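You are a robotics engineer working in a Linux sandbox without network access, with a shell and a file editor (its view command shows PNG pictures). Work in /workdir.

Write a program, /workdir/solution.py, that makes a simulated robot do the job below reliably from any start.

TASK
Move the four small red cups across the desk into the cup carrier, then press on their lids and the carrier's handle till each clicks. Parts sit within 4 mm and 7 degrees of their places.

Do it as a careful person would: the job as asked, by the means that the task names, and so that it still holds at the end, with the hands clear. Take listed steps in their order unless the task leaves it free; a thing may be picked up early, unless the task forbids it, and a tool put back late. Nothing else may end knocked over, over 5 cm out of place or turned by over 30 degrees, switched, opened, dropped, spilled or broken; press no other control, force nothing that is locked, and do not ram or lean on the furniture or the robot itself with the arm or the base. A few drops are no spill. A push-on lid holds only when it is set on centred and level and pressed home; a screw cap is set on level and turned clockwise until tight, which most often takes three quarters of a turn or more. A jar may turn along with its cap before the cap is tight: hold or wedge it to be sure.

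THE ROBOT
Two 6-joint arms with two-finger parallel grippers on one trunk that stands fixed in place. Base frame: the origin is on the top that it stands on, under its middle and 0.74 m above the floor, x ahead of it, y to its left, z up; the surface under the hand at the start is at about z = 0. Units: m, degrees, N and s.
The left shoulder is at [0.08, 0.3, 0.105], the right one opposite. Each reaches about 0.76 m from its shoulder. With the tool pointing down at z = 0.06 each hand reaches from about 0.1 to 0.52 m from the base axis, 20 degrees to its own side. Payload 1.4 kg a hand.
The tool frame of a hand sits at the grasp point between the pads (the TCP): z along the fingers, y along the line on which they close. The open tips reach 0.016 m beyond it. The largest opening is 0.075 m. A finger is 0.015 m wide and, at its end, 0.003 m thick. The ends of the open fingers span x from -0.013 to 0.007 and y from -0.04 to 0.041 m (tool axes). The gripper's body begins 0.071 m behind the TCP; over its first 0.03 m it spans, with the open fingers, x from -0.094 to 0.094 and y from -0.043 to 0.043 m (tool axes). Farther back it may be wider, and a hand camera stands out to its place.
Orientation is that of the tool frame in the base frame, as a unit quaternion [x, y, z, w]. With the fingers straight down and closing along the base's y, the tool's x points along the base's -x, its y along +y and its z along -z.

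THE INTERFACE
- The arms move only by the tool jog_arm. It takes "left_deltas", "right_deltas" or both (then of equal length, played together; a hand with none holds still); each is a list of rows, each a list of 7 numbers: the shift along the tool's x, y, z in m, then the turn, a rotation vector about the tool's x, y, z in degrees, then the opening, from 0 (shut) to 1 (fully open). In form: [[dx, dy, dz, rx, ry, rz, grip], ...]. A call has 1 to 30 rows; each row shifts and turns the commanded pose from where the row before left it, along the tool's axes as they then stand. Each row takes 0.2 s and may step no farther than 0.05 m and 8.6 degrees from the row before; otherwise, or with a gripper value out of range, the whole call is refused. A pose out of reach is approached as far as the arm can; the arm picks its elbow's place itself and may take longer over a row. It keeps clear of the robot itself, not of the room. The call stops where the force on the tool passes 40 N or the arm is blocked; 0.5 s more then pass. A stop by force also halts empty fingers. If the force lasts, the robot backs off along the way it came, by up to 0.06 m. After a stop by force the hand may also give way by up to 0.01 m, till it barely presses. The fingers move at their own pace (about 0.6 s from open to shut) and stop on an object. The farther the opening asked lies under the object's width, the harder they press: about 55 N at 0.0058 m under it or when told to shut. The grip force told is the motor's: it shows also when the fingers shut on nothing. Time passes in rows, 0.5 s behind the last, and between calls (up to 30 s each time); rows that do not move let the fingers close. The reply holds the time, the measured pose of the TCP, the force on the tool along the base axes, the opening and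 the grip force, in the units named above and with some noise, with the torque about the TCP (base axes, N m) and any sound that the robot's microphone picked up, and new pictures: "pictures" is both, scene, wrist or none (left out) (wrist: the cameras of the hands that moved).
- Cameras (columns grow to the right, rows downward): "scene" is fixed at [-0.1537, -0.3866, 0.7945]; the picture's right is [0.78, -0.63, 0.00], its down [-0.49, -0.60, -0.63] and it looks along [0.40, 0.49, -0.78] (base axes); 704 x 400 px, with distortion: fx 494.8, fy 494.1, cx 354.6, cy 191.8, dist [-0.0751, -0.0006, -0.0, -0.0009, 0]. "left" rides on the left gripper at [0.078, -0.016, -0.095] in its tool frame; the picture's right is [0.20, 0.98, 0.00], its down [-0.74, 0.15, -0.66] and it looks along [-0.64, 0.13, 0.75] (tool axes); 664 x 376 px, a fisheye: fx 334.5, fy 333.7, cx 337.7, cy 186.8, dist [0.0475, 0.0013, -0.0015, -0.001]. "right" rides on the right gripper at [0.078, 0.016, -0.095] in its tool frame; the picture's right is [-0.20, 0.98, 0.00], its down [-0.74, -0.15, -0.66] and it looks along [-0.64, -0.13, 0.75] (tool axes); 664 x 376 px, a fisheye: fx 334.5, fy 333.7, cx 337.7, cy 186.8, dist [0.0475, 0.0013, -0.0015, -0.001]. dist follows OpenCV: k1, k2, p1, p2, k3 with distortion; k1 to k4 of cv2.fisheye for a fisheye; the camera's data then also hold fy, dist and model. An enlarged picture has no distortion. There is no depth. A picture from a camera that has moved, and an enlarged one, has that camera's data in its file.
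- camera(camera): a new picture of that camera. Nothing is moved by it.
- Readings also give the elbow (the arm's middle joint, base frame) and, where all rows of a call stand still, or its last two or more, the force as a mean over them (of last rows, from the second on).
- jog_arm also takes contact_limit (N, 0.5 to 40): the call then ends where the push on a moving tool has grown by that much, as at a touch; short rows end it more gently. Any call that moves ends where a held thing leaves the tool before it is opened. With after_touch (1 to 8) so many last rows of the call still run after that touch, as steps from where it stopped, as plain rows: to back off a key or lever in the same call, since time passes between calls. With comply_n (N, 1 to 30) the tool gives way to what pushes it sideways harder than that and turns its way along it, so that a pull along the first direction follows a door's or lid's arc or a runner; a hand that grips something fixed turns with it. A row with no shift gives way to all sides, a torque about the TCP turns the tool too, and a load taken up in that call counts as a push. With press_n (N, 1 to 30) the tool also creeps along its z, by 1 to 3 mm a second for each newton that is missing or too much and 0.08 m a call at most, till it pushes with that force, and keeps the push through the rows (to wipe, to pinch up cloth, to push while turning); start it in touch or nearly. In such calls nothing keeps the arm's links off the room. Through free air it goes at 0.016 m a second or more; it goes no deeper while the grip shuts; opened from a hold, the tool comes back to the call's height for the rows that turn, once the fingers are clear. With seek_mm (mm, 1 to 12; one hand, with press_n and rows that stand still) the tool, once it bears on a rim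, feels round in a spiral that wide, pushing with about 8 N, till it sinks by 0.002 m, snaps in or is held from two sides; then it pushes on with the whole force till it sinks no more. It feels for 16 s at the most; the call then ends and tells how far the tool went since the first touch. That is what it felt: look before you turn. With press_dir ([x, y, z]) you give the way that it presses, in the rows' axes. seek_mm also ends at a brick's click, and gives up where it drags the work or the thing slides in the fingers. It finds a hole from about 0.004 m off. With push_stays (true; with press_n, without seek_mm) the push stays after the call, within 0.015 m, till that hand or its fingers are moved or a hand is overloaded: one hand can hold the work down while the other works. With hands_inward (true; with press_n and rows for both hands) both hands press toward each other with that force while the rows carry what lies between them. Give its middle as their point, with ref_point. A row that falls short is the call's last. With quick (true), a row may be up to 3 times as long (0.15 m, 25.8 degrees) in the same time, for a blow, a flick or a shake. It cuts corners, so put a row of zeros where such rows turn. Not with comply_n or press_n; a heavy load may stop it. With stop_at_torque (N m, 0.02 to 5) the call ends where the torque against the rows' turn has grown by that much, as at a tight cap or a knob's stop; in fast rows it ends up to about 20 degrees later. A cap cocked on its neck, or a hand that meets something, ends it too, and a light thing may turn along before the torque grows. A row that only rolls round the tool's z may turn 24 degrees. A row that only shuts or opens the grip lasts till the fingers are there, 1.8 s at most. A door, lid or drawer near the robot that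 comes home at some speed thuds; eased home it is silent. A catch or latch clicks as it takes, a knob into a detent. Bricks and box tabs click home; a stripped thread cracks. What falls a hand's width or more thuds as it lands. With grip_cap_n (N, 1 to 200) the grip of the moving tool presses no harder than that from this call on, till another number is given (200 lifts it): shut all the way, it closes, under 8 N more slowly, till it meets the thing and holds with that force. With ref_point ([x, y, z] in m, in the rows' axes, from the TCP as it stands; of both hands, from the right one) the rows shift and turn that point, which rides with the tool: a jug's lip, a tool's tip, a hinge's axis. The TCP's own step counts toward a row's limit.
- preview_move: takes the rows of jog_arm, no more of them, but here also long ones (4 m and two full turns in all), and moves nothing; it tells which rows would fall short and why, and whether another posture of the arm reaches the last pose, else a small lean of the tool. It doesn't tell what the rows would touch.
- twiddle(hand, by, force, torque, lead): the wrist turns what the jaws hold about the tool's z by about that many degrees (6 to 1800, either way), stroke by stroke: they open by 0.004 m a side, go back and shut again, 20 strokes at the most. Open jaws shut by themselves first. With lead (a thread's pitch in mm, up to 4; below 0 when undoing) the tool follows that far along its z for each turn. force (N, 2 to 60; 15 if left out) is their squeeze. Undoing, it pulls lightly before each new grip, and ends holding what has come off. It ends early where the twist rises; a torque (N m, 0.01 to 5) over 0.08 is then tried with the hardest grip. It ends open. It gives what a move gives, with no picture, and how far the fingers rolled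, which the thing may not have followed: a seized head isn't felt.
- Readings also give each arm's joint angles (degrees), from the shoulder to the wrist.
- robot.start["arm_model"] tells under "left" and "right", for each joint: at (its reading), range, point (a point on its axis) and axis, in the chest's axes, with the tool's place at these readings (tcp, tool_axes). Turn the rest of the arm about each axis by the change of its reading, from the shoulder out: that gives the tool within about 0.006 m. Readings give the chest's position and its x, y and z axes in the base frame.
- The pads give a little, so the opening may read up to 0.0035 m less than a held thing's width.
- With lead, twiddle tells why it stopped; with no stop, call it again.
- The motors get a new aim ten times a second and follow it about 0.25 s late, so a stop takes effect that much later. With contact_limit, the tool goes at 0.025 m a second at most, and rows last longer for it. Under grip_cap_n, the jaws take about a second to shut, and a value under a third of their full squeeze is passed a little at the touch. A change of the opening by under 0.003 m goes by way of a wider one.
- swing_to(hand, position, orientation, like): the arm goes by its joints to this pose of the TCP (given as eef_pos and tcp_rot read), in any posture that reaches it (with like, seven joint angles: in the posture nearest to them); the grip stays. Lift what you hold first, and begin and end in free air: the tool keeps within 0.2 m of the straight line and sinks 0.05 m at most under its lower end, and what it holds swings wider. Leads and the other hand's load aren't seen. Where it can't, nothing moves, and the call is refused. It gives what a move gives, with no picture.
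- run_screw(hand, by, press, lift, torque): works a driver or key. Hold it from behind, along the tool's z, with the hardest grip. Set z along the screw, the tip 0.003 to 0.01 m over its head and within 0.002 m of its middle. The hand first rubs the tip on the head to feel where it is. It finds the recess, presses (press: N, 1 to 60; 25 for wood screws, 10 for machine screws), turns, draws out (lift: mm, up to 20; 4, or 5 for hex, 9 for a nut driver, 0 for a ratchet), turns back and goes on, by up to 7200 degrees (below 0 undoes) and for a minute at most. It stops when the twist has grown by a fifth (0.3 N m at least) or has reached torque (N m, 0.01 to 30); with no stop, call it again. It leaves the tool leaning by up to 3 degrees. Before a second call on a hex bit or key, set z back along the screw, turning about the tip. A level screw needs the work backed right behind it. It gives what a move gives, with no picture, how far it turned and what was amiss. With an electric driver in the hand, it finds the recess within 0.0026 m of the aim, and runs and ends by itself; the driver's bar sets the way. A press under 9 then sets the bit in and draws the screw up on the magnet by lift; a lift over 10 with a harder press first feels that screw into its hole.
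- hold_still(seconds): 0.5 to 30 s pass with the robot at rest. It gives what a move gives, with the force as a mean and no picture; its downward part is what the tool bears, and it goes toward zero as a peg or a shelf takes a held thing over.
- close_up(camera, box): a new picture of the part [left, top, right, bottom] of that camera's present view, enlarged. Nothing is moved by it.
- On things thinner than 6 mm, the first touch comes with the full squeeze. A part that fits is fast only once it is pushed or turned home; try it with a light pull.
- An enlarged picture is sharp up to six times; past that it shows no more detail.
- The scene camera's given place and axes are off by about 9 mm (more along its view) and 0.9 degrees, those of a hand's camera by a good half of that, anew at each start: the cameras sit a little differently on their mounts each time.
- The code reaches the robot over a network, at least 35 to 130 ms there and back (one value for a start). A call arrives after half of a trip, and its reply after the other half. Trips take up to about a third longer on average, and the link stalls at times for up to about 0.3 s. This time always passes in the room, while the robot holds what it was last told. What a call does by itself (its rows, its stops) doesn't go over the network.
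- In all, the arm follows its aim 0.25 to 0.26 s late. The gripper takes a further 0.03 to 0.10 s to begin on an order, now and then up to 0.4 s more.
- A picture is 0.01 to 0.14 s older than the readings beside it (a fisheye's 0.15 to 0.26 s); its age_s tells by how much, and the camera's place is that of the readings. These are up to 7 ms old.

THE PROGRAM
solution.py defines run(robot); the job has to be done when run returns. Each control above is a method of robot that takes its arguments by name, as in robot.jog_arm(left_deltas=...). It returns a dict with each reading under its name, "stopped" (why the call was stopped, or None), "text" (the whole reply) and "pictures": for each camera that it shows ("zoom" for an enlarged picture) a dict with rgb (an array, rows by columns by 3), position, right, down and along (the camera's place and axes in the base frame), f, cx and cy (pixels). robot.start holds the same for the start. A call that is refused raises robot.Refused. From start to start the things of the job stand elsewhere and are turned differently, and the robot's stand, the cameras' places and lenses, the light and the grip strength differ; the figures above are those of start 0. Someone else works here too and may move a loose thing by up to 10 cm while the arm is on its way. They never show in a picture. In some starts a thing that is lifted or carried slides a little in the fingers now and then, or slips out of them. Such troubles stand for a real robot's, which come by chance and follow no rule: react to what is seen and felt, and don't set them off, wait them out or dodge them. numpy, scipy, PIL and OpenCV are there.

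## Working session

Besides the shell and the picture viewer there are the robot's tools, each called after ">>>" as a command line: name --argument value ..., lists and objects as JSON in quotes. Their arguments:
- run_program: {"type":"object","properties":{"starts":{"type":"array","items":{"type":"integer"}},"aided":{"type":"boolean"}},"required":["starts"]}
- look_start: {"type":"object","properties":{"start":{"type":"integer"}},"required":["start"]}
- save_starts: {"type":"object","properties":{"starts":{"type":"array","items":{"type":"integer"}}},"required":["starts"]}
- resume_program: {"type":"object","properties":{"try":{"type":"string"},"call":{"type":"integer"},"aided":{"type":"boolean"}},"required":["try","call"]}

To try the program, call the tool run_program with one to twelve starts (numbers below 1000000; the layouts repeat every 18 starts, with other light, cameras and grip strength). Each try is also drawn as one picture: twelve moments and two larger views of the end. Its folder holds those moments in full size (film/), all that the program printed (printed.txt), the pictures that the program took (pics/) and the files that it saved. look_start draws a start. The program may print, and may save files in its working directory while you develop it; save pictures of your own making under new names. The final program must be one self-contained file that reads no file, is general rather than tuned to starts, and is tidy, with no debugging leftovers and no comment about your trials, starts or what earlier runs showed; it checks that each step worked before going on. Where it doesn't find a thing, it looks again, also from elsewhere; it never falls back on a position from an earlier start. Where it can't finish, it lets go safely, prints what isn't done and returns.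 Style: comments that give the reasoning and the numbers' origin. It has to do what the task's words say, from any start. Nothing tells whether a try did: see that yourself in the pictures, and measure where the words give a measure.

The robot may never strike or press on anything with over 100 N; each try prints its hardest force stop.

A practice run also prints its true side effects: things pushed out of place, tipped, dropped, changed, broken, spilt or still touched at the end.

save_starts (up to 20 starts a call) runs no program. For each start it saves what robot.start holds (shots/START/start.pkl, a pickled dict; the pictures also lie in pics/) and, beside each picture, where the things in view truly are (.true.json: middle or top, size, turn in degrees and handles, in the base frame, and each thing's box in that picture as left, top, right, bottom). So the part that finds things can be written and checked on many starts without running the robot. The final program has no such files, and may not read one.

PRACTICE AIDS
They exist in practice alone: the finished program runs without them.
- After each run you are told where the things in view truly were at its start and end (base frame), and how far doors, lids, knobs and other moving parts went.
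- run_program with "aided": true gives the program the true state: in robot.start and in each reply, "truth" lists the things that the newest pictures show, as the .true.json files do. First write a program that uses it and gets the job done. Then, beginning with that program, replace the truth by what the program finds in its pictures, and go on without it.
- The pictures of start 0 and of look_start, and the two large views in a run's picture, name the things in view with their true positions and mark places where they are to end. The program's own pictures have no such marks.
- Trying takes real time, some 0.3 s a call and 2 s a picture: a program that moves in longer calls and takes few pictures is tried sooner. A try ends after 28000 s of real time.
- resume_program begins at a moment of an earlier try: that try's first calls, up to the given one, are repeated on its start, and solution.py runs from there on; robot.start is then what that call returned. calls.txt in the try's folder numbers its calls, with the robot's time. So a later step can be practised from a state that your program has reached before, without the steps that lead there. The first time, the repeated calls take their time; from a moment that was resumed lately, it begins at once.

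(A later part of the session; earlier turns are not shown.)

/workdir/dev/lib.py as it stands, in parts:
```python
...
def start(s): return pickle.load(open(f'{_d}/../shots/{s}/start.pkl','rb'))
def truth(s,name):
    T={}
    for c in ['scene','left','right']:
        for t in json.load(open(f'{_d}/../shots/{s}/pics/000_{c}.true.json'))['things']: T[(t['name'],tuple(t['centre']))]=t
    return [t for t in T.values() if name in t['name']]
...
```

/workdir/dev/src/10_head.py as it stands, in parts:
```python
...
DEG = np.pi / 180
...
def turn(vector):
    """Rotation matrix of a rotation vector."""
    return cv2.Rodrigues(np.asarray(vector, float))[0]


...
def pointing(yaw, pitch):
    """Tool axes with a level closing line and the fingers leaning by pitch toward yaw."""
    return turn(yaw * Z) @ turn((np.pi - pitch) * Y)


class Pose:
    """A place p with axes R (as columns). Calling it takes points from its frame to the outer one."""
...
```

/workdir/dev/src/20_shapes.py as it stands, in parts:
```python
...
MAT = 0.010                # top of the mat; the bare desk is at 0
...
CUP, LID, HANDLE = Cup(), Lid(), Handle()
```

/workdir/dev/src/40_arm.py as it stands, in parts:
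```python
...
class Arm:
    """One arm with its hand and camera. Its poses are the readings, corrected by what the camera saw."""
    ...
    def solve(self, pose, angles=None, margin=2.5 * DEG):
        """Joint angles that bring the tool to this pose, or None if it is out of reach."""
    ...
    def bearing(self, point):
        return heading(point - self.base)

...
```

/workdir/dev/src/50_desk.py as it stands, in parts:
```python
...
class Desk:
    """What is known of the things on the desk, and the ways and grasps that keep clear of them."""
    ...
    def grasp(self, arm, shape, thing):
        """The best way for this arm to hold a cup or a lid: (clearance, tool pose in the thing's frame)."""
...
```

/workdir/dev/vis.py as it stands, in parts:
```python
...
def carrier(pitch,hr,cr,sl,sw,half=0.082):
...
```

```bash
cd /workdir; grep -n "out of reach" runs/013_start13/log.txt | head; sed -n 1,60p runs/013_start13/log.txt | cut -c1-220
```

```text
38:#20 35.1 l move<settle n5 [197.2,216.7,87.5] F [3.1,-1.4,2.8] gap 75.2 0N  left hand out of reach, approached as far as the arm can: row 3 (row 3: the arm would meet the robot's body; short by 0.004 m and 0.0 degrees) err [-0.5,-0.6,8.3] rot [0.1,0.1,-0.1] STOP
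40:#22 36.1 l move<settle n3 [197.8,216.4,87.7] F [2.3,-1.6,2.2] gap 75.2 0N  left hand out of reach, approached as far as the arm can: row 1 (row 1: the arm would meet the robot's body; short by 0.007 m and 0.0 degrees) err [0.2,0.4,9.0] rot [0.1,0.2,-0.1] STOP
#1 1.7 l move<survey n5 [377.7,295.2,179.9] F [0.6,0.4,-2.7] gap 75.2 0N  err [0.1,0.0,-0.1] rot [-0.1,-7.1,0.0] 
#2 3.3 r move<survey n5 [378.4,-294.5,178.6] F [-1.5,0.0,-4.0] gap 75.2 0N  err [0.6,0.4,-1.4] rot [0.1,-7.1,0.1] 
#3 5.7 r move<go n9 [258.6,-393.7,180.2] F [3.9,-0.5,3.6] gap 75.2 0N  err [-0.6,-0.6,0.2] rot [-0.0,-0.1,-0.1] 
#4 8.1 l move<go n9 [228.3,361.8,179.1] F [4.5,-0.6,4.1] gap 75.2 0N  err [-0.6,0.3,-0.9] rot [-0.1,0.1,0.2] 
#5 8.9 l wake<survey n1 [227.9,361.8,179.3] F [3.9,1.0,3.9] gap 75.2 0N 
#7 11.6 l move<go n10 [236.0,269.6,179.4] F [-4.2,2.3,-4.6] gap 75.2 0N  err [-1.1,1.0,-0.6] rot [-0.1,-0.1,-1.3] 
#8 12.4 l wake<survey n1 [236.0,269.7,179.5] F [-4.4,2.1,-4.3] gap 75.2 0N 
#10 14.9 l move<go n9 [199.7,183.0,179.7] F [-2.9,4.2,-4.7] gap 75.2 0N  err [2.0,-1.2,-0.3] rot [-0.0,-0.1,1.1] 
#11 15.7 l wake<survey n1 [199.8,182.9,179.8] F [-2.5,4.1,-4.6] gap 75.2 0N 
   v12 calibrate<wake fingers [0.9,0.0,-0.2] d [0.9,0.0,-0.2] tilt [0.0,-0.0] yaw 0.0 sup 0.98/0.71 seen 1.00 sd [0.2,0.1,0.4]
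   v12 find<find_carrier carrier [278.6,53.8,2.5] d [4.6,-6.2,-7.5] tilt [1.9,0.1] yaw -1.2 sup 0.89/0.57 seen 0.85 sd [0.6,0.6,0.6]
   v12 find<note cup [387.0,191.1,2.0] d [7.0,-0.9,-8.0] tilt [0.9,0.7] yaw 0.0 sup 0.76/0.57 seen 1.00 sd [1.3,0.6,0.9]
   v12 find<note cup [377.7,321.6,8.0] d [5.7,1.6,-2.0] tilt [0.7,-0.2] yaw -0.0 sup 0.93/0.70 seen 0.57 sd [1.4,0.3,1.6]
   v12 find<note cup [284.0,226.1,6.6] d [-0.0,-1.9,-3.4] tilt [0.7,0.3] yaw 0.0 sup 0.95/0.84 seen 0.51 sd [1.9,0.9,1.4]
   v12 find<note cup [289.3,228.0,8.8] d [1.3,-0.0,-1.2] tilt [0.6,-0.2] yaw -0.0 sup 0.91/0.71 seen 0.97 sd [0.5,0.3,0.6]
   v12 find<note cup [383.2,323.0,10.6] d [3.2,-1.0,0.6] tilt [0.7,-0.6] yaw -0.0 sup 0.96/0.67 seen 0.68 sd [1.2,0.4,1.2]
   v12 find<note cup [391.3,193.1,7.5] d [-0.7,-2.9,-2.5] tilt [0.1,-0.8] yaw -0.0 sup 0.68/0.50 seen 0.76 sd [2.3,0.8,1.5]
   v12 find<note lid [300.3,-181.2,9.9] d [0.3,-1.2,-0.1] tilt [3.6,0.9] yaw 0.0 sup 0.97/0.80 seen 0.43 sd [3.3,7.7,4.4]
   v12 find<note handle [410.2,50.1,10.1] d [2.2,-1.9,0.1] tilt [0.0,0.3] yaw 84.5 sup 0.75/0.51 seen 0.24 sd [6.6,5.6,4.0]
   v12 find<note cup [389.0,321.7,11.8] d [1.0,-2.3,1.8] tilt [0.0,-0.7] yaw -0.0 sup 0.95/0.70 seen 1.00 sd [1.0,0.5,0.7]
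   v12 find<note cup [294.8,226.8,11.1] d [-1.2,2.8,1.1] tilt [-0.0,-0.6] yaw -0.0 sup 0.90/0.64 seen 0.93 sd [0.7,0.3,0.7]
   v12 find<note lid [219.1,-197.0,5.9] d [-0.9,-5.0,-4.1] tilt [0.6,0.2] yaw 0.0 sup 0.93/0.74 seen 1.00 sd [1.0,3.8,2.2]
   v12 find<note lid [228.1,-103.0,6.0] d [0.1,1.0,-4.0] tilt [0.6,0.1] yaw 0.0 sup 0.85/0.75 seen 1.00 sd [0.9,2.7,1.9]
   v12 find<note handle [422.7,42.4,10.5] d [-1.3,-1.6,0.5] tilt [-0.6,-0.4] yaw 87.2 sup 0.93/0.51 seen 1.00 sd [3.6,2.3,1.8]
   v13 glance<survey carrier [259.6,46.4,-11.1] d [-19.5,-1.8,-21.1] tilt [-0.1,0.9] yaw 90.0 sup 1.00/0.80 seen 1.00 sd [1.9,1.7,2.8]
   v13 find<note cup [200.1,212.8,14.1] d [0.1,-3.2,4.1] tilt [0.4,0.1] yaw -0.0 sup 0.86/0.66 seen 1.00 sd [2.3,3.3,4.3]
   v13 find<note cup [391.8,191.1,12.6] d [-0.2,-0.9,2.6] tilt [0.5,-0.1] yaw -0.0 sup 0.93/0.74 seen 1.00 sd [3.2,3.1,4.1]
   v13 find<note cup [294.0,227.5,9.6] d [-2.0,-0.5,-0.4] tilt [0.5,0.3] yaw -0.0 sup 0.78/0.64 seen 1.00 sd [3.0,3.7,4.8]
   v13 find<note handle [418.5,45.3,10.0] d [-1.5,-2.7,-0.0] tilt [-0.6,1.3] yaw 88.1 sup 0.90/0.71 seen 1.00 sd [5.0,3.6,5.4]
#14 29.8 l move<go n8 [157.9,239.4,153.6] F [-2.0,-1.0,2.5] gap 75.2 0N  err [0.3,0.2,0.6] rot [0.1,-0.1,0.1] 
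   v15 find<note cup [200.3,215.6,9.8] d [2.2,0.8,-0.2] tilt [0.2,0.0] yaw -0.0 sup 0.93/0.77 seen 1.00 sd [0.4,0.2,0.4]
   v15 find<note cup [291.5,227.8,9.7] d [-2.6,-3.0,-0.3] tilt [0.1,-0.0] yaw 0.0 sup 0.79/0.55 seen 0.80 sd [1.1,0.3,0.8]
   v15 find<note cup [385.6,322.6,10.6] d [3.5,-0.2,0.6] tilt [-0.1,-0.5] yaw -0.0 sup 0.96/0.79 seen 0.45 sd [2.4,0.7,2.0]
#16 32.0 l move<go n6 [196.7,216.4,123.3] F [1.3,-2.8,2.9] gap 75.2 0N  err [0.1,-1.1,0.7] rot [-0.2,-0.1,-0.1] 
   v17 follow<take cup [203.0,214.0,9.7] d [2.8,-1.6,-0.1] tilt [-0.1,-0.5] yaw -0.0 sup 0.93/0.80 seen 0.97 sd [0.2,0.2,0.3]
#18 33.8 l move<settle n5 [199.1,216.3,101.9] F [0.6,-4.1,3.0] gap 75.2 0N  err [0.4,0.0,0.5] rot [0.1,0.0,0.1] 
   v19 follow<take cup [201.8,215.3,9.4] d [-1.3,1.3,-0.3] tilt [0.2,-0.3] yaw -0.0 sup 0.92/0.74 seen 1.00 sd [0.2,0.2,0.2]
#20 35.1 l move<settle n5 [197.2,216.7,87.5] F [3.1,-1.4,2.8] gap 75.2 0N  left hand out of reach, approached as far as the arm can: row 3 (row 3: the arm would meet the robot's body; short by 0.004 m and 0.0 degrees) er
   v21 follow<take cup [201.9,213.8,8.9] d [0.1,-1.5,-0.5] tilt [-0.0,-0.5] yaw -0.0 sup 0.93/0.71 seen 1.00 sd [0.2,0.2,0.2]
#22 36.1 l move<settle n3 [197.8,216.4,87.7] F [2.3,-1.6,2.2] gap 75.2 0N  left hand out of reach, approached as far as the arm can: row 1 (row 1: the arm would meet the robot's body; short by 0.007 m and 0.0 degrees) er
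#23 38.5 l fingers<take n3 [197.8,216.4,87.3] F [1.2,0.2,2.2] gap 51.6 6N grip_cap_n=6 
#24 39.5 l take<fetch n2 [197.8,216.4,87.3] F [1.1,0.3,1.1] gap 51.6 7N 
#25 41.0 l move<take n5 [197.4,217.0,106.9] F [-0.4,1.9,-4.8] gap 51.6 7N  err [-0.4,0.6,-5.4] rot [0.0,-0.0,-0.1] 
   v26 inspect<take held0.890 [199.2,214.9,29.2] d [-1.9,0.2,1.1] tilt [-0.2,0.1] yaw -31.7 sup 0.63/0.35 seen 0.78 sd [0.3,0.2,0.4]
   v26 inspect<take held0.905 [199.2,215.5,29.2] d [-2.0,0.8,1.1] tilt [-0.2,0.3] yaw -31.6 sup 0.85/0.39 seen 0.78 sd [0.3,0.2,0.4]
   v26 inspect<take held0.920 [199.9,215.2,28.8] d [-1.3,0.6,0.7] tilt [-0.2,0.2] yaw -31.6 sup 0.90/0.66 seen 0.78 sd [0.2,0.1,0.3]
   v26 inspect<take held0.935 [200.5,215.0,28.1] d [-0.7,0.4,0.0] tilt [-0.3,0.2] yaw -31.3 sup 0.91/0.67 seen 0.77 sd [0.2,0.1,0.3]
   v26 inspect<take held0.950 [201.7,214.5,27.1] d [0.5,-0.1,-1.0] tilt [-0.4,0.1] yaw -31.4 sup 0.80/0.48 seen 0.77 sd [0.3,0.2,0.4]
   v26 inspect<take held0.965 [202.9,214.1,26.9] d [1.7,-0.6,-1.2] tilt [-0.6,-0.4] yaw -31.4 sup 0.81/0.52 seen 0.77 sd [0.2,0.2,0.3]
   v26 inspect<take held0.980 [203.2,214.2,26.5] d [2.0,-0.5,-1.6] tilt [-0.7,-0.3] yaw -31.4 sup 0.70/0.42 seen 0.77 sd [0.3,0.2,0.4]
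   v26 inspect<take held0.995 [203.5,214.2,26.5] d [2.4,-0.4,-1.6] tilt [-1.0,-0.4] yaw -31.4 sup 0.63/0.36 seen 0.76 sd [0.4,0.2,0.5]
#27 45.5 l move<go n16 [318.2,6.9,154.0] F [-6.5,6.9,-4.9] gap 51.6 7N  err [0.1,-0.2,3.3] rot [-0.0,-0.6,-0.2] 
   v28 inspect<put_cup held0.935 [322.5,4.8,75.6] d [-0.2,0.1,0.4] tilt [0.1,-0.8] yaw -48.5 sup 0.92/0.63 seen 0.77 sd [0.2,0.2,0.3]
   v28 track<put_cup carrier [281.8,48.7,11.7] d [2.7,0.5,1.7] tilt [-0.0,-0.2] yaw 88.8 sup 1.00/0.83 seen 0.18 sd [0.6,0.4,1.0]
#29 47.1 l move<settle n4 [319.4,7.3,134.8] F [4.7,-7.5,3.5] gap 51.6 7N  err [-1.4,-0.2,-0.4] rot [0.2,0.3,0.0] 
#30 48.4 l nudge<settle n3 [321.2,8.2,135.0] F [3.3,-5.4,2.3] gap 51.6 7N  e 2.6 2.7 went [-0.3,0.0,-0.1,-0.1,-0.0,-0.3]
   v31 inspect<put_cup held0.935 [323.7,6.3,56.4] d [-0.2,0.1,0.2] tilt [0.1,0.1] yaw -48.5 sup 0.86/0.55 seen 0.77 sd [0.2,0.2,0.3]
   v31 track<put_cup carrier [282.1,48.9,11.2] d [0.4,0.2,-0.5] tilt [-0.2,-0.2] yaw 89.1 sup 1.00/0.85 seen 0.22 sd [0.4,0.3,0.7]
#32 49.8 l nudge<settle n3 [322.0,7.0,131.9] F [1.9,-4.8,1.8] gap 51.6 7N  e 1.8 3.4 went [0.0,0.1,0.5,-0.9,-0.0,0.1]
#33 51.0 l nudge<settle n3 [322.3,7.0,130.2] F [4.7,-5.8,3.1] gap 51.6 7N  e 1.5 1.8 went [-0.0,0.0,0.4,-0.4,-0.0,-0.0]
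```

```bash
cd /workdir; cat dev/show.py dev/lib.py; sed -n '/#14[0-9] /,/#161/p' runs/013_start13/log.txt | cut -c1-200 | grep -v "inspect<take held0.[89][0-7]" | head -50; python3 dev/show.py 013_start13 1.0 2 191 198 208 210
```

```text
# usage: show.py run scale cols n n n ...   (n = call number; optional crop n:x0,y0,x1,y1)
import sys,pickle,glob,cv2,numpy as np
run=glob.glob(f'/workdir/runs/{int(sys.argv[1]):03d}_*')[0]; k=float(sys.argv[2]); cols=int(sys.argv[3]); D=pickle.load(open(run+'/views.pkl','rb')); ims=[]
for a in sys.argv[4:]:
    raw=a.endswith('r'); n,*c=a.rstrip('r').split(':'); vs=[v for v in D if v['n']==int(n)]
    for v in vs:
        im=cv2.imdecode(v['jpg'],1)[...,::-1]; h,w=im.shape[:2]; x0,y0,x1,y1=map(int,c[0].split(',')) if c else (0,0,w,h); z=k*min(664/(x1-x0),376/(y1-y0))
        im=cv2.resize(im[y0:y1,x0:x1],None,fx=z,fy=z,interpolation=cv2.INTER_CUBIC); im=(255*(im/255.)**0.65).astype(np.uint8)
        for f in ([] if raw else v['fits']):
            for u,g in zip(f[3],f[4]):
                cv2.circle(im,tuple(int(t) for t in ((u-(x0,y0)+0.5)*z-0.5)*8),8,(0,255,0) if g else (0,255,255),-1,cv2.LINE_AA,3)
        o=np.zeros((int(376*k)+2,int(664*k)+2,3),np.uint8); o[:im.shape[0],:im.shape[1]]=im; cv2.putText(o,n,(4,16),0,0.6,(255,0,255),2); ims.append(o)
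while len(ims)%cols: ims.append(np.zeros_like(ims[0]))
cv2.imwrite('/workdir/dev/a.png',np.vstack([np.hstack(ims[i:i+cols]) for i in range(0,len(ims),cols)]))
import glob,os,pickle,json,time
_d=os.path.dirname(os.path.abspath(__file__))
exec(''.join(open(f).read() for f in sorted(glob.glob(_d+'/src/[0-9]*.py'))))
np.set_printoptions(precision=1,suppress=True,linewidth=200)
def png(f):
    d=json.load(open(f[:-4]+'.json')); d['rgb']=cv2.imread(f)[...,::-1].copy(); return d
def start(s): return pickle.load(open(f'{_d}/../shots/{s}/start.pkl','rb'))
def truth(s,name):
    T={}
    for c in ['scene','left','right']:
        for t in json.load(open(f'{_d}/../shots/{s}/pics/000_{c}.true.json'))['things']: T[(t['name'],tuple(t['centre']))]=t
    return [t for t in T.values() if name in t['name']]
def overlay(view,items,k=2):
    im=cv2.resize(view.rgb[...,::-1],None,fx=k,fy=k,interpolation=cv2.INTER_CUBIC).clip(0,255)
    im=(255*(im/255.)**0.65).astype(np.uint8)
    h=cv2.resize(view.cues[...,HIDDEN].astype(np.uint8),None,fx=k,fy=k,interpolation=cv2.INTER_NEAREST)
    cv2.drawContours(im,cv2.findContours(h,cv2.RETR_LIST,cv2.CHAIN_APPROX_SIMPLE)[0],-1,(255,0,255),1)
    for shape,pose in items:
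        P,N,C=view.outline(shape,pose); off,sc,found,shown=view.edges(P,N,C,2)
        for u,o,f,s in zip(view.pixels(P),off,found,shown):
            if s and np.abs(u).max()<1e4: cv2.circle(im,tuple(int(v) for v in ((u+0.5)*k-0.5)*8),9,(0,255,0) if f and abs(o)<1 else (0,255,255),-1,cv2.LINE_AA,3)
    return im
def rundir(n): return glob.glob(f'{_d}/../runs/{n:03d}_*')[0]
def views(n):
    out={}
    for v in pickle.load(open(rundir(n)+'/views.pkl','rb')):
        V=View(dict(v['pic'],rgb=cv2.imdecode(v['jpg'],1)),Pose(v['p'],v['R'])); V.mask=np.unpackbits(v['hidden'])[:V.rgb[...,0].size].reshape(V.rgb.shape[:2])
        V.fits=[(f[0],Pose(f[1],f[2]),Pose(f[5],f[6])) for f in v['fits']]; out[v['n']]=V
    return out
def calls(n): return pickle.load(open(rundir(n)+'/calls.pkl','rb'))
class Rob:
    def __init__(s,n): s.start=dict(calls(n)[0],pictures=start(0)['pictures'])
#141 184.8 l move<settle n5 [229.5,-100.8,41.7] F [-0.6,-0.3,2.1] gap 75.2 0N  err [-2.6,0.0,-6.2] rot [0.5,0.3,-0.2] 
#142 186.0 l nudge<settle n3 [232.5,-100.5,42.8] F [3.3,-8.6,0.3] gap 75.2 0N  e 1.3 2.0 went [-0.4,-0.2,0.2,-0.3,-0.1,-0.1]
   v143 follow<take lid [232.5,-101.2,14.3] d [-0.5,2.2,1.4] tilt [-1.0,-0.3] yaw 0.0 sup 0.98/0.79 seen 1.00 sd [0.2,0.3,0.3]
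#144 187.8 l move<settle n4 [231.6,-103.6,36.6] F [3.7,-7.0,1.0] gap 75.2 0N  err [0.1,-4.9,7.2] rot [-0.8,-0.1,-0.1] 
#145 189.0 l nudge<settle n3 [231.0,-100.9,31.3] F [2.6,-7.3,1.9] gap 74.8 0N  e 6.1 7.7 went [-0.0,-0.3,1.7,-1.3,0.1,-0.1]
#146 190.2 l nudge<settle n3 [231.1,-100.7,31.1] F [3.3,-8.2,2.2] gap 74.8 0N  e 2.8 3.3 went [0.1,-0.1,0.2,-0.2,0.3,0.1]
#147 191.4 l nudge<settle n3 [231.7,-100.6,31.0] F [4.0,-7.8,1.4] gap 74.8 0N  e 2.6 3.0 went [-0.1,0.0,-0.0,0.0,-0.0,0.1]
#148 192.6 l nudge<settle n3 [231.9,-100.3,30.8] F [1.4,-6.5,3.0] gap 74.8 0N  e 2.4 2.9 went [0.1,-0.3,0.5,-0.5,0.3,-0.0]
#149 193.8 l nudge<settle n3 [231.9,-100.2,30.7] F [2.1,-5.4,2.4] gap 74.8 0N  e 2.1 2.8 went [0.0,-0.3,0.5,-0.4,0.0,-0.0]
   v150 follow<take lid [231.5,-101.1,13.1] d [-1.0,0.1,-1.2] tilt [-0.6,-0.2] yaw 0.0 sup 0.96/0.76 seen 1.00 sd [0.2,0.3,0.2]
#151 195.2 l nudge<settle n3 [231.4,-100.2,30.2] F [-3.9,7.3,1.7] gap 75.2 0N  e 1.5 2.7 went [0.1,0.1,-0.2,0.0,0.0,0.1]
#152 196.3 l nudge<settle n3 [230.7,-100.5,30.3] F [-1.8,6.0,2.8] gap 75.2 0N  e 1.8 2.8 went [0.1,0.3,-0.6,0.6,-0.1,-0.1]
#153 197.5 l nudge<settle n3 [230.9,-100.4,30.2] F [-1.4,6.7,2.8] gap 75.2 0N  e 1.8 2.6 went [-0.0,0.2,-0.3,0.3,0.0,0.0]
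#154 198.9 l nudge<settle n3 [231.2,-100.3,30.1] F [-1.3,5.0,4.0] gap 75.2 0N  e 1.7 2.4 went [-0.0,0.3,-0.5,0.5,0.1,-0.0]
#155 200.1 l nudge<settle n3 [231.0,-100.3,30.1] F [-1.9,6.3,4.6] gap 75.2 0N  e 1.7 2.2 went [0.0,0.2,-0.4,0.4,-0.0,0.0]
#156 202.0 l fingers<take n3 [230.5,-100.0,30.1] F [-2.9,6.1,3.9] gap 60.4 26N grip_cap_n=30 
#157 203.0 l take<fetch n2 [230.6,-100.0,30.1] F [-2.4,6.6,4.9] gap 60.4 26N 
#158 204.6 l move<take n5 [229.5,-92.3,51.2] F [-1.3,3.4,-3.3] gap 60.4 26N  err [-1.1,7.7,-3.9] rot [2.5,0.4,0.2] 
   v159 inspect<take held0.890 [231.2,-92.8,36.0] d [1.3,-1.5,2.1] tilt [4.0,1.3] yaw -66.9 sup 0.38/0.17 seen 0.88 sd [0.6,0.3,0.9]
   v159 inspect<take held0.980 [229.4,-91.0,38.3] d [-0.5,0.4,4.3] tilt [5.1,4.1] yaw -66.9 sup 0.88/0.48 seen 0.72 sd [0.4,0.2,0.6]
   v159 inspect<take held0.995 [229.7,-91.5,37.8] d [-0.2,-0.1,3.8] tilt [4.5,4.2] yaw -66.8 sup 0.97/0.55 seen 0.72 sd [0.3,0.2,0.5]
#160 208.8 l move<go n15 [236.3,92.1,134.9] F [2.6,-5.2,3.0] gap 60.4 26N  err [-0.7,-1.1,-4.0] rot [0.2,0.1,-0.3] 
   v161 inspect<put_lid held0.995 [237.3,92.4,121.9] d [-0.6,0.4,0.5] tilt [0.6,1.0] yaw -48.3 sup 0.90/0.58 seen 0.72 sd [0.3,0.2,0.5]
   v161 track<put_lid carrier [283.0,48.9,11.1] d [2.0,0.2,-0.1] tilt [0.2,0.0] yaw 89.3 sup 0.84/0.44 seen 0.52 sd [0.2,0.2,0.2]
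#162 210.7 l move<settle n5 [239.1,91.8,114.9] F [1.9,-5.1,3.0] gap 60.4 27N  err [-0.2,-0.8,-0.5] rot [-0.3,0.4,0.2] 
#163 211.9 l nudge<settle n3 [239.9,92.4,115.0] F [1.4,-5.8,1.7] gap 60.4 26N  e 1.6 2.0 went [0.1,-0.1,0.1,-0.2,0.5,0.1]
#164 213.1 l nudge<settle n3 [239.3,93.2,115.0] F [2.2,-5.9,3.1] gap 60.4 27N  e 1.3 1.5 went [0.0,-0.3,0.3,-0.1,0.1,0.0]
#165 214.3 l nudge<settle n3 [238.7,92.3,115.1] F [2.3,-3.7,1.4] gap 60.4 26N  e 1.3 1.5 went [0.1,0.1,-0.1,0.1,-0.1,0.0]
   v166 inspect<put_lid held0.995 [239.7,92.6,102.3] d [-0.1,0.1,0.1] tilt [0.1,0.5] yaw -48.1 sup 0.53/0.39 seen 0.72 sd [0.4,0.2,0.5]
   v166 track<put_lid carrier [281.7,48.3,11.4] d [-1.3,-0.6,0.3] tilt [0.0,-0.2] yaw 89.1 sup 0.79/0.48 seen 0.58 sd [0.2,0.2,0.2]
#167 215.7 l move<settle n3 [238.8,91.9,108.6] F [4.0,-2.8,2.5] gap 60.4 26N  err [1.0,-0.4,1.3] rot [-0.1,-0.0,-0.0] 
#168 216.9 l nudge<settle n3 [238.1,92.3,107.3] F [4.1,-3.0,2.6] gap 60.4 27N  e 2.2 2.5 went [0.1,-0.2,0.5,-0.4,0.1,0.1]
   v169 inspect<put_lid held0.995 [239.1,93.0,94.4] d [-0.6,0.2,0.0] tilt [-0.9,-1.3] yaw -48.2 sup 0.68/0.44 seen 0.72 sd [0.4,0.2,0.5]
   v169 track<put_lid carrier [281.2,48.1,11.5] d [-0.5,-0.2,0.1] tilt [0.0,-0.3] yaw 89.1 sup 0.80/0.47 seen 0.54 sd [0.2,0.3,0.2]
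#170 218.3 l nudge<settle n3 [237.5,91.3,105.7] F [-2.0,4.2,-3.1] gap 60.4 26N  e 2.9 4.4 went [0.4,1.4,-1.1,1.0,0.1,0.4]
#171 219.5 l nudge<settle n3 [238.4,92.2,107.3] F [-3.5,4.5,-3.5] gap 60.4 26N  e 1.2 2.1 went [-0.2,0.2,-0.6,0.7,0.1,0.0]
#172 220.7 l nudge<settle n3 [237.9,91.8,107.3] F [-2.4,3.7,-2.8] gap 60.4 26N  e 1.4 1.7 went [0.1,-0.0,0.0,-0.0,-0.1,0.1]
   v173 inspect<put_lid held0.995 [239.0,91.8,93.8] d [0.8,-0.8,-0.5] tilt [-0.4,-1.2] yaw -48.1 sup 0.64/0.41 seen 0.72 sd [0.5,0.2,0.7]
   v173 track<put_lid carrier [281.3,48.8,11.3] d [0.1,0.7,-0.2] tilt [0.2,-0.2] yaw 89.1 sup 0.79/0.45 seen 0.54 sd [0.2,0.3,0.2]
#174 222.4 l move<put_lid n4 [238.9,90.2,103.5] F [-0.1,-0.4,2.8] gap 60.4 26N  err [1.3,-2.3,2.7] rot [-0.4,-0.7,-0.1] 
   v175 inspect<put_lid held0.995 [241.0,89.8,89.5] d [0.9,-0.7,-0.4] tilt [-0.5,-0.3] yaw -48.1 sup 0.76/0.46 seen 0.71 sd [0.4,0.2,0.5]
#176 224.7 l put_lid n8 [238.8,90.6,96.9] F [0.1,-1.3,9.7] gap 60.4 26N press_n=5  heard: snap
   v177 inspect<put_lid held0.995 [240.3,90.6,82.7] d [-0.6,0.1,-0.3] tilt [0.4,1.5] yaw -48.0 sup 0.78/0.55 seen 0.72 sd [0.4,0.2,0.5]
#178 227.1 l put_lid n8 [238.7,90.6,96.6] F [0.2,-1.6,12.0] gap 60.4 26N press_n=10 
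   v179 inspect<put_lid held0.995 [240.2,90.4,82.7] d [-0.2,0.2,0.2] tilt [0.3,1.6] yaw -47.9 sup 0.83/0.60 seen 0.72 sd [0.4,0.1,0.5]
#180 229.5 l put_lid n8 [238.7,90.5,95.8] F [-2.1,0.4,19.2] gap 60.4 27N press_n=18 
   v181 inspect<put_lid held0.995 [240.2,90.3,82.2] d [-0.0,0.0,0.1] tilt [-0.1,1.4] yaw -48.0 sup 0.90/0.63 seen 0.72 sd [0.3,0.1,0.4]
#182 231.0 l fingers<release n3 [237.3,92.3,71.4] F [-0.9,-0.8,1.5] gap 72.4 0N 
#183 232.6 l move<put_lid n5 [237.4,94.1,100.0] F [-0.3,-0.7,-3.7] gap 72.4 0N  err [0.1,1.8,-11.4] rot [0.7,0.5,0.1] 
#184 233.8 l fingers<put_lid n3 [237.0,94.8,100.2] F [0.5,0.4,-4.4] gap 72.4 0N Traceback (most recent call last):
  File "/workdir/dev/show.py", line 3, in <module>
    run=glob.glob(f'/workdir/runs/{int(sys.argv[1]):03d}_*')[0]; k=float(sys.argv[2]); cols=int(sys.argv[3]); D=pickle.load(open(run+'/views.pkl','rb')); ims=[]
                                   ~~~^^^^^^^^^^^^^
ValueError: invalid literal for int() with base 10: '013_start13'
```

View /workdir/dev/a.png

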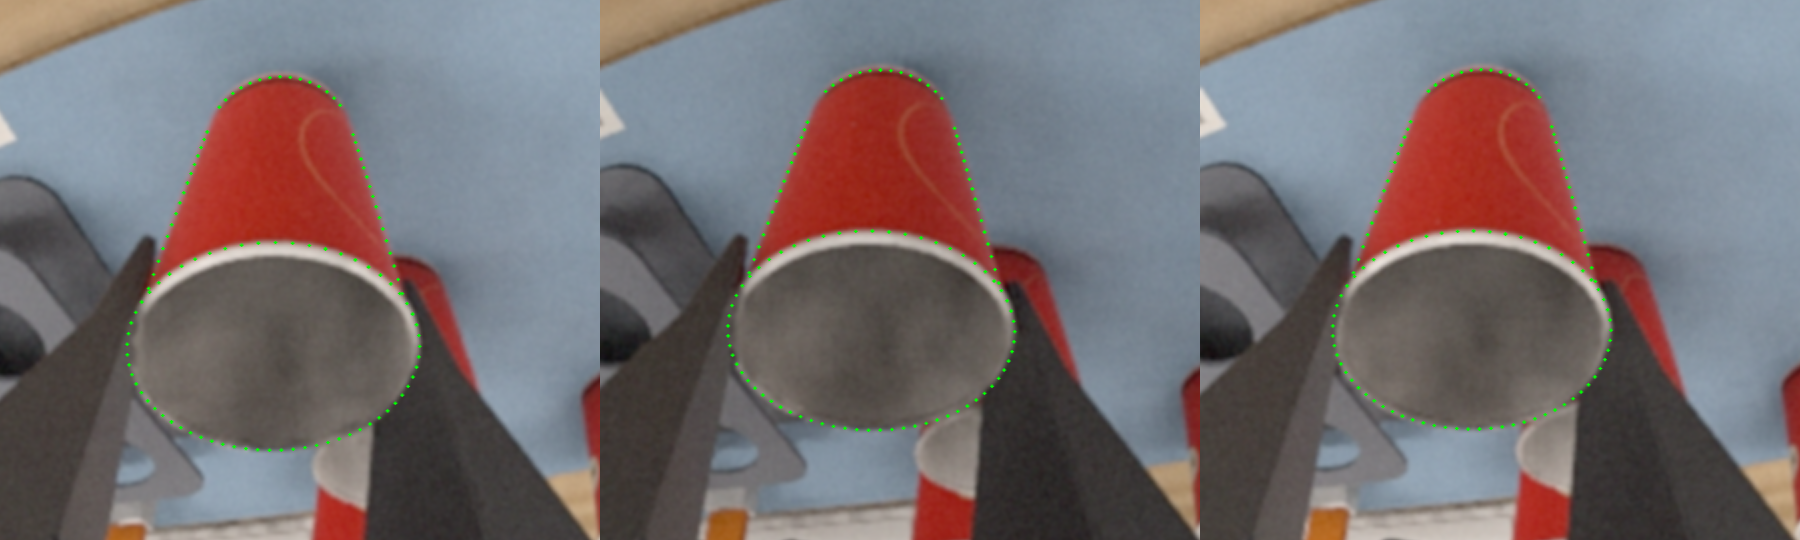

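```bash
cd /workdir; python3 dev/show.py 13 1.0 2 150:170,60,520,300 159:170,60,520,300 198:170,60,520,300 208:170,60,520,300 173:170,60,520,300 181:170,60,520,300
```

```text
(no output)
```

View /workdir/dev/a.png

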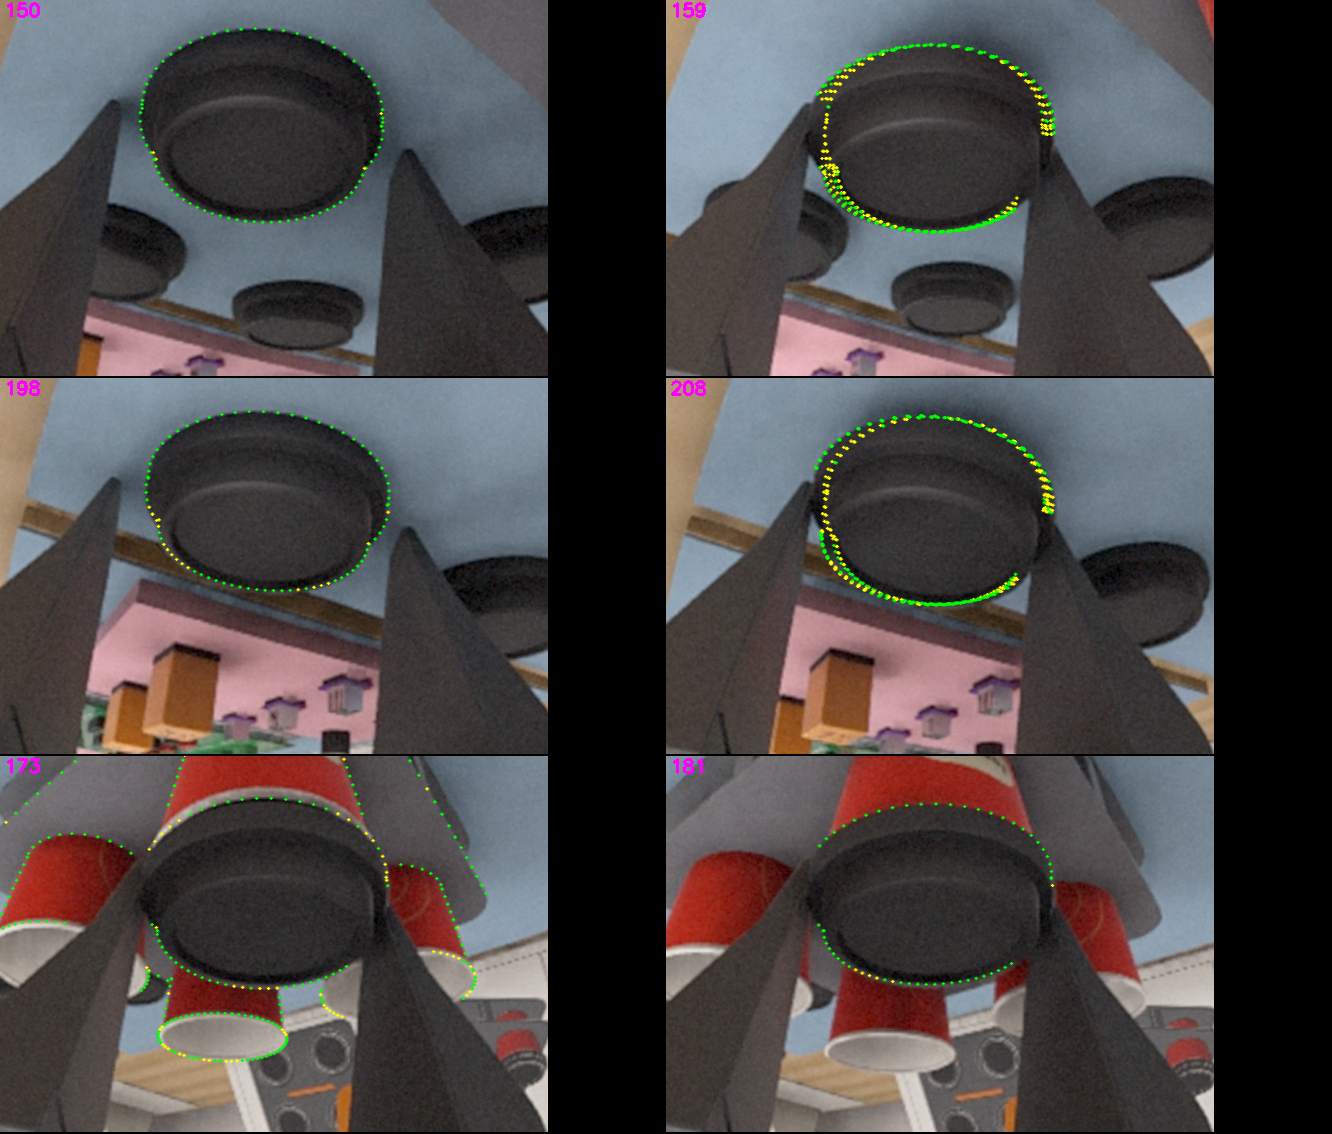

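```bash
cd /workdir/dev; cat > t9.py <<'E'
from lib import *
class R:
    def __init__(s,n): s.start=start(n)
for s in range(18):
    r=R(s); L,Rr=Arm(r,'left'),Arm(r,'right'); d=Desk()
    h=np.array(truth(s,'handle')[0]['centre']); d.at=Pose((h[0]-0.14,h[1],MAT),turn(np.pi/2*Z))
    d.loose[HANDLE]=[Pose((h[0],h[1],0.012),turn(np.pi/2*Z))]
    d.carrier.parts=[(CUP,p) for p in d.carrier.holes]
    d.loose[LID]=[Pose(np.array(t['centre'])-0.008*Z) for t in truth(s,'lid')]
    out=[]
    for l in d.loose[LID]:
        o='(%3.0f,%4.0f,%2.0f)'%tuple(l.p*1e3)
        for a in (L,Rr):
            c,hold=d.grasp(a,LID,l); o+=' %s%s'%(a.side[0],'--   ' if hold is None else '%2.0f/%2.0f'%(min(c*1e3,99),np.arccos(-hold.R[2,2])/DEG))
        out.append(o)
    seats=[sum(Rr.solve(Pose(d.at(p)+0.13*Z,pointing(Rr.bearing(d.at(p)),k*DEG))) is not None for p in d.carrier.holes) for k in (15,20,25)]
    print(s,(d.at.p[:2]*1e3).round(),' | '.join(out),seats)
print(np.degrees(L.limits))
E
python3 t9.py; python3 - <<'E'
import json
for t in json.load(open('/workdir/shots/13/pics/000_scene.true.json'))['things']: print(t)
E
grep -l preview /workdir/runs/*/calls.txt | head
```

```text
0 [275.  45.] (421,-169,10) l--    r23/15 | (342,-135,10) l19/20 r21/15 | (225,-103,10) l22/15 r18/20 | (140,-166, 6) l30/15 r48/15 [3, 4, 4]
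1 [325.  95.] (390, -50,10) l15/15 r18/20 | (437,-140,10) l--    r28/15 | (275, -53,10) l19/15 r17/20 | (268,-146,10) l40/15 r22/15 [1, 2, 3]
2 [325.  95.] (445,-131,10) l--    r46/15 | (123,  27, 0) l10/20 r16/10 | (275, -53,10) l19/15 r17/20 | (268,-146,10) l40/15 r22/15 [1, 2, 3]
3 [325.  95.] (390, -50,10) l15/15 r18/20 | (385,-144,10) l30/25 r19/15 | (273,-136,10) l37/15 r43/15 | (128, -31, 0) l17/15 r15/20 [1, 2, 3]
4 [325.  95.] (390, -50,10) l15/15 r18/20 | (439,-145,10) l--    r33/15 | (275, -53,10) l19/15 r17/20 | (296,-143,10) l49/15 r17/15 [1, 2, 3]
5 [275.  45.] (321,-127,10) l24/15 r16/15 | (422,-202,10) l--    r40/15 | (225,-103,10) l22/15 r18/20 | (197,-192,10) l36/20 r30/15 [3, 4, 4]
6 [325.  95.] (390, -50,10) l15/15 r18/20 | (385,-144,10) l19/25 r19/15 | (153,-138, 0) l48/15 r54/15 | (293,-152,10) l18/20 r34/15 [1, 2, 3]
7 [325.  95.] (445,-149,10) l--    r46/15 | (141, -85, 0) l38/15 r41/15 | (275, -53,10) l19/15 r17/20 | (268,-146,10) l40/15 r22/15 [1, 2, 3]
8 [275.  45.] (340,-100,10) l11/15 r17/20 | (261,-210,10) l39/25 r34/15 | (172,-156,10) l34/15 r30/15 | (439, -38,10) l 9/25 r 4/20 [3, 4, 4]
9 [325.  95.] (390, -50,10) l15/15 r18/20 | (435,-139,10) l--    r26/15 | (275, -53,10) l19/15 r17/20 | (121,-119, 0) l20/15 r32/15 [1, 2, 3]
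10 [275.  45.] (340,-100,10) l11/15 r17/20 | (418,-202,10) l--    r44/15 | (225,-103,10) l21/15 r18/20 | (218,-196,10) l43/20 r21/15 [3, 4, 4]
11 [325.  45.] (492,-196,10) l--    r21/15 | (379,-184,10) l--    r53/15 | (275,-103,10) l21/15 r16/25 | (187,-192, 5) l42/20 r67/15 [3, 3, 4]
12 [325.  45.] (390,-100,10) l 7/20 r17/25 | (450,-186,10) l--    r30/15 | (300,-171,10) l34/25 r49/15 | (191,-127, 6) l42/15 r41/15 [3, 3, 4]
13 [275.  45.] (340,-100,10) l11/15 r17/20 | (312,-198,10) l--    r29/15 | (225,-103,10) l21/15 r18/20 | (218,-196,10) l20/20 r21/15 [3, 4, 4]
14 [325.  95.] (469, -72,10) l--    r20/15 | (382, -76,10) l15/15 r21/15 | (161,-136, 0) l29/15 r29/15 | (268,-146,10) l38/15 r47/15 [1, 2, 3]
15 [325. 145.] (390,   0,10) l15/10 r17/15 | (413,-104,10) l43/25 r31/15 | (192, -23, 6) l48/15 r45/15 | (302, -87,10) l40/15 r39/15 [0, 1, 1]
16 [271. 245.] (325,  64,10) l32/15 r20/15 | (429,  37,10) l17/15 r23/15 | (228,  18,10) l34/15 r41/15 | ( 22, 125, 0) l11/15 r19/15 [0, 0, 0]
17 [325.  95.] (390, -50,10) l19/10 r19/20 | (338,-145,10) l33/20 r37/15 | (275, -53,10) l19/15 r17/20 | (137,-100, 0) l33/15 r44/15 [1, 2, 3]
[[-148.  173.]
 [ -88.  118.]
 [   2.  175.]
 [ -88.   88.]
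 [   2.  178.]
 [-118.  118.]]
{'name': 'small red cup', 'centre': [0.38, 0.321, 0.048], 'size': [0.057, 0.056, 0.076], 'yaw': 8.0, 'tilt': 0, 'foot_top_z': [0.01, 0.086], 'box': [307, 109, 334, 149]}
{'name': 'small red cup', 'centre': [0.388, 0.192, 0.048], 'size': [0.057, 0.056, 0.076], 'yaw': -120.0, 'tilt': 0, 'foot_top_z': [0.01, 0.086], 'box': [350, 135, 378, 177]}
{'name': 'small red cup', 'centre': [0.287, 0.224, 0.048], 'size': [0.057, 0.056, 0.076], 'yaw': 90.0, 'tilt': 0, 'foot_top_z': [0.01, 0.086], 'box': [302, 148, 331, 192]}
{'name': 'small red cup', 'centre': [0.195, 0.21, 0.048], 'size': [0.057, 0.056, 0.076], 'yaw': 85.0, 'tilt': 0, 'foot_top_z': [0.01, 0.086], 'box': [269, 172, 300, 218]}
{'name': 'small black lid', 'centre': [0.34, -0.1, 0.018], 'size': [0.062, 0.062, 0.015], 'yaw': -90.0, 'tilt': 0, 'foot_top_z': [0.01, 0.025], 'box': [437, 246, 471, 275]}
{'name': 'small black lid', 'centre': [0.312, -0.198, 0.018], 'size': [0.062, 0.062, 0.015], 'yaw': -113.0, 'tilt': 0, 'foot_top_z': [0.01, 0.025], 'box': [470, 286, 502, 319]}
{'name': 'small black lid', 'centre': [0.225, -0.103, 0.018], 'size': [0.062, 0.062, 0.015], 'yaw': -90.0, 'tilt': 0, 'foot_top_z': [0.01, 0.025], 'box': [395, 282, 432, 314]}
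{'name': 'small black lid', 'centre': [0.218, -0.196, 0.018], 'size': [0.062, 0.062, 0.015], 'yaw': -90.0, 'tilt': 0, 'foot_top_z': [0.01, 0.025], 'box': [433, 317, 472, 354]}
{'name': 'carrier handle', 'centre': [0.415, 0.045, 0.071], 'size': [0.072, 0.007, 0.118], 'yaw': -90.0, 'tilt': 0, 'foot_top_z': [0.012, 0.13], 'box': [413, 148, 444, 197]}
{'name': 'display module', 'centre': [0.38, -0.305, 0.022], 'size': [0.046, 0.026, 0.02], 'yaw': -90.0, 'tilt': 0, 'foot_top_z': [0.013, 0.032], 'box': [556, 306, 580, 329]}
{'name': 'encoder knob', 'centre': [0.38, -0.38, 0.028], 'size': [0.02, 0.02, 0.016], 'yaw': -90.0, 'tilt': 0, 'foot_top_z': [0.02, 0.036], 'box': [597, 333, 612, 350]}
{'name': 'driver module', 'centre': [0.31, -0.281, 0.024], 'size': [0.021, 0.016, 0.022], 'yaw': -90.0, 'tilt': 0, 'foot_top_z': [0.013, 0.035]}
{'name': 'driver module', 'centre': [0.31, -0.334, 0.024], 'size': [0.021, 0.016, 0.022], 'yaw': -90.0, 'tilt': 0, 'foot_top_z': [0.013, 0.035], 'box': [548, 344, 565, 360]}
{'name': 'driver module', 'centre': [0.31, -0.387, 0.024], 'size': [0.021, 0.016, 0.022], 'yaw': -90.0, 'tilt': 0, 'foot_top_z': [0.013, 0.035], 'box': [576, 366, 595, 383]}
{'name': 'plug-in relay', 'centre': [0.24, -0.3, 0.033], 'size': [0.027, 0.021, 0.042], 'yaw': -90.0, 'tilt': 0, 'foot_top_z': [0.013, 0.054], 'box': [513, 355, 530, 377]}
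{'name': 'plug-in relay', 'centre': [0.24, -0.375, 0.033], 'size': [0.027, 0.021, 0.042], 'yaw': -90.0, 'tilt': 0, 'foot_top_z': [0.013, 0.054], 'box': [543, 381, 573, 408]}
/workdir/runs/004_start13/calls.txt
```

```bash
cd /workdir/dev; cat > t10.py <<'E'
from lib import *
import collections
for s in range(18):
    T=[t for t in truth(s,'') if not any(k in t['name'] for k in ('red cup','black lid','carrier handle'))]
    if T: print(s,len(T),sorted(set(t['name'] for t in T)),'x',min(t['centre'][0] for t in T),max(t['centre'][0] for t in T),'y',min(t['centre'][1] for t in T),max(t['centre'][1] for t in T),'top',max(t['foot_top_z'][1] for t in T))
E
python3 t10.py | cut -c1-250; grep -n -A3 preview /workdir/runs/004_start13/calls.txt | cut -c1-300 | head; grep -n -i "preview\|would" /workdir/runs/004_start13/*.txt | cut -c1-400 | head -8; python3 - <<'E'
import cv2,numpy as np
ims=[cv2.imread(f'/workdir/shots/{s}/pics/000_scene.png') for s in (0,11,12,16)]
ims=[cv2.resize(i,(704,400)) for i in ims]
cv2.imwrite('/workdir/dev/a.png',np.vstack([np.hstack(ims[:2]),np.hstack(ims[2:])]))
E
```

```text
0 7 ['display module', 'driver module', 'encoder knob', 'plug-in relay'] x 0.24 0.38 y -0.387 -0.281 top 0.054
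1 7 ['display module', 'driver module', 'encoder knob', 'plug-in relay'] x 0.29 0.43 y -0.337 -0.231 top 0.054
2 7 ['display module', 'driver module', 'encoder knob', 'plug-in relay'] x 0.29 0.43 y -0.337 -0.231 top 0.054
3 7 ['display module', 'driver module', 'encoder knob', 'plug-in relay'] x 0.29 0.43 y -0.337 -0.231 top 0.054
4 7 ['display module', 'driver module', 'encoder knob', 'plug-in relay'] x 0.29 0.43 y -0.337 -0.231 top 0.054
5 7 ['display module', 'driver module', 'encoder knob', 'plug-in relay'] x 0.24 0.38 y -0.387 -0.281 top 0.054
6 7 ['display module', 'driver module', 'encoder knob', 'plug-in relay'] x 0.29 0.43 y -0.337 -0.231 top 0.054
7 7 ['display module', 'driver module', 'encoder knob', 'plug-in relay'] x 0.29 0.43 y -0.337 -0.231 top 0.054
8 7 ['display module', 'driver module', 'encoder knob', 'plug-in relay'] x 0.24 0.38 y -0.387 -0.281 top 0.054
9 7 ['display module', 'driver module', 'encoder knob', 'plug-in relay'] x 0.29 0.43 y -0.337 -0.231 top 0.054
10 7 ['display module', 'driver module', 'encoder knob', 'plug-in relay'] x 0.24 0.38 y -0.387 -0.281 top 0.054
11 7 ['display module', 'driver module', 'encoder knob', 'plug-in relay'] x 0.29 0.43 y -0.387 -0.281 top 0.054
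12 7 ['display module', 'driver module', 'encoder knob', 'plug-in relay'] x 0.29 0.43 y -0.387 -0.281 top 0.054
13 7 ['display module', 'driver module', 'encoder knob', 'plug-in relay'] x 0.24 0.38 y -0.387 -0.281 top 0.054
14 7 ['display module', 'driver module', 'encoder knob', 'plug-in relay'] x 0.29 0.43 y -0.337 -0.231 top 0.054
15 7 ['display module', 'driver module', 'encoder knob', 'plug-in relay'] x 0.29 0.43 y -0.287 -0.181 top 0.054
16 7 ['controller kit board', 'controller main board', 'cup carrier', 'cup leaflet', 'cup practice board', 'driver module', 'encoder knob'] x 0.275 0.582 y -0.355 0.26 top 0.265
17 7 ['display module', 'driver module', 'encoder knob', 'plug-in relay'] x 0.29 0.43 y -0.337 -0.231 top 0.054
55:55 44.7 s preview_move
/workdir/runs/004_start13/calls.txt:55:55 44.7 s preview_move
/workdir/runs/004_start13/printed.txt:98:left hand would fall short: row 1 (row 1: joint 4 at its end (1 is at the shoulder); short by 0.074 m and 0.0 degrees; no clear posture reaches the last pose from here; it does with the tool turned by [21.0, -21.0, 0.0] degrees about the base axes)
```

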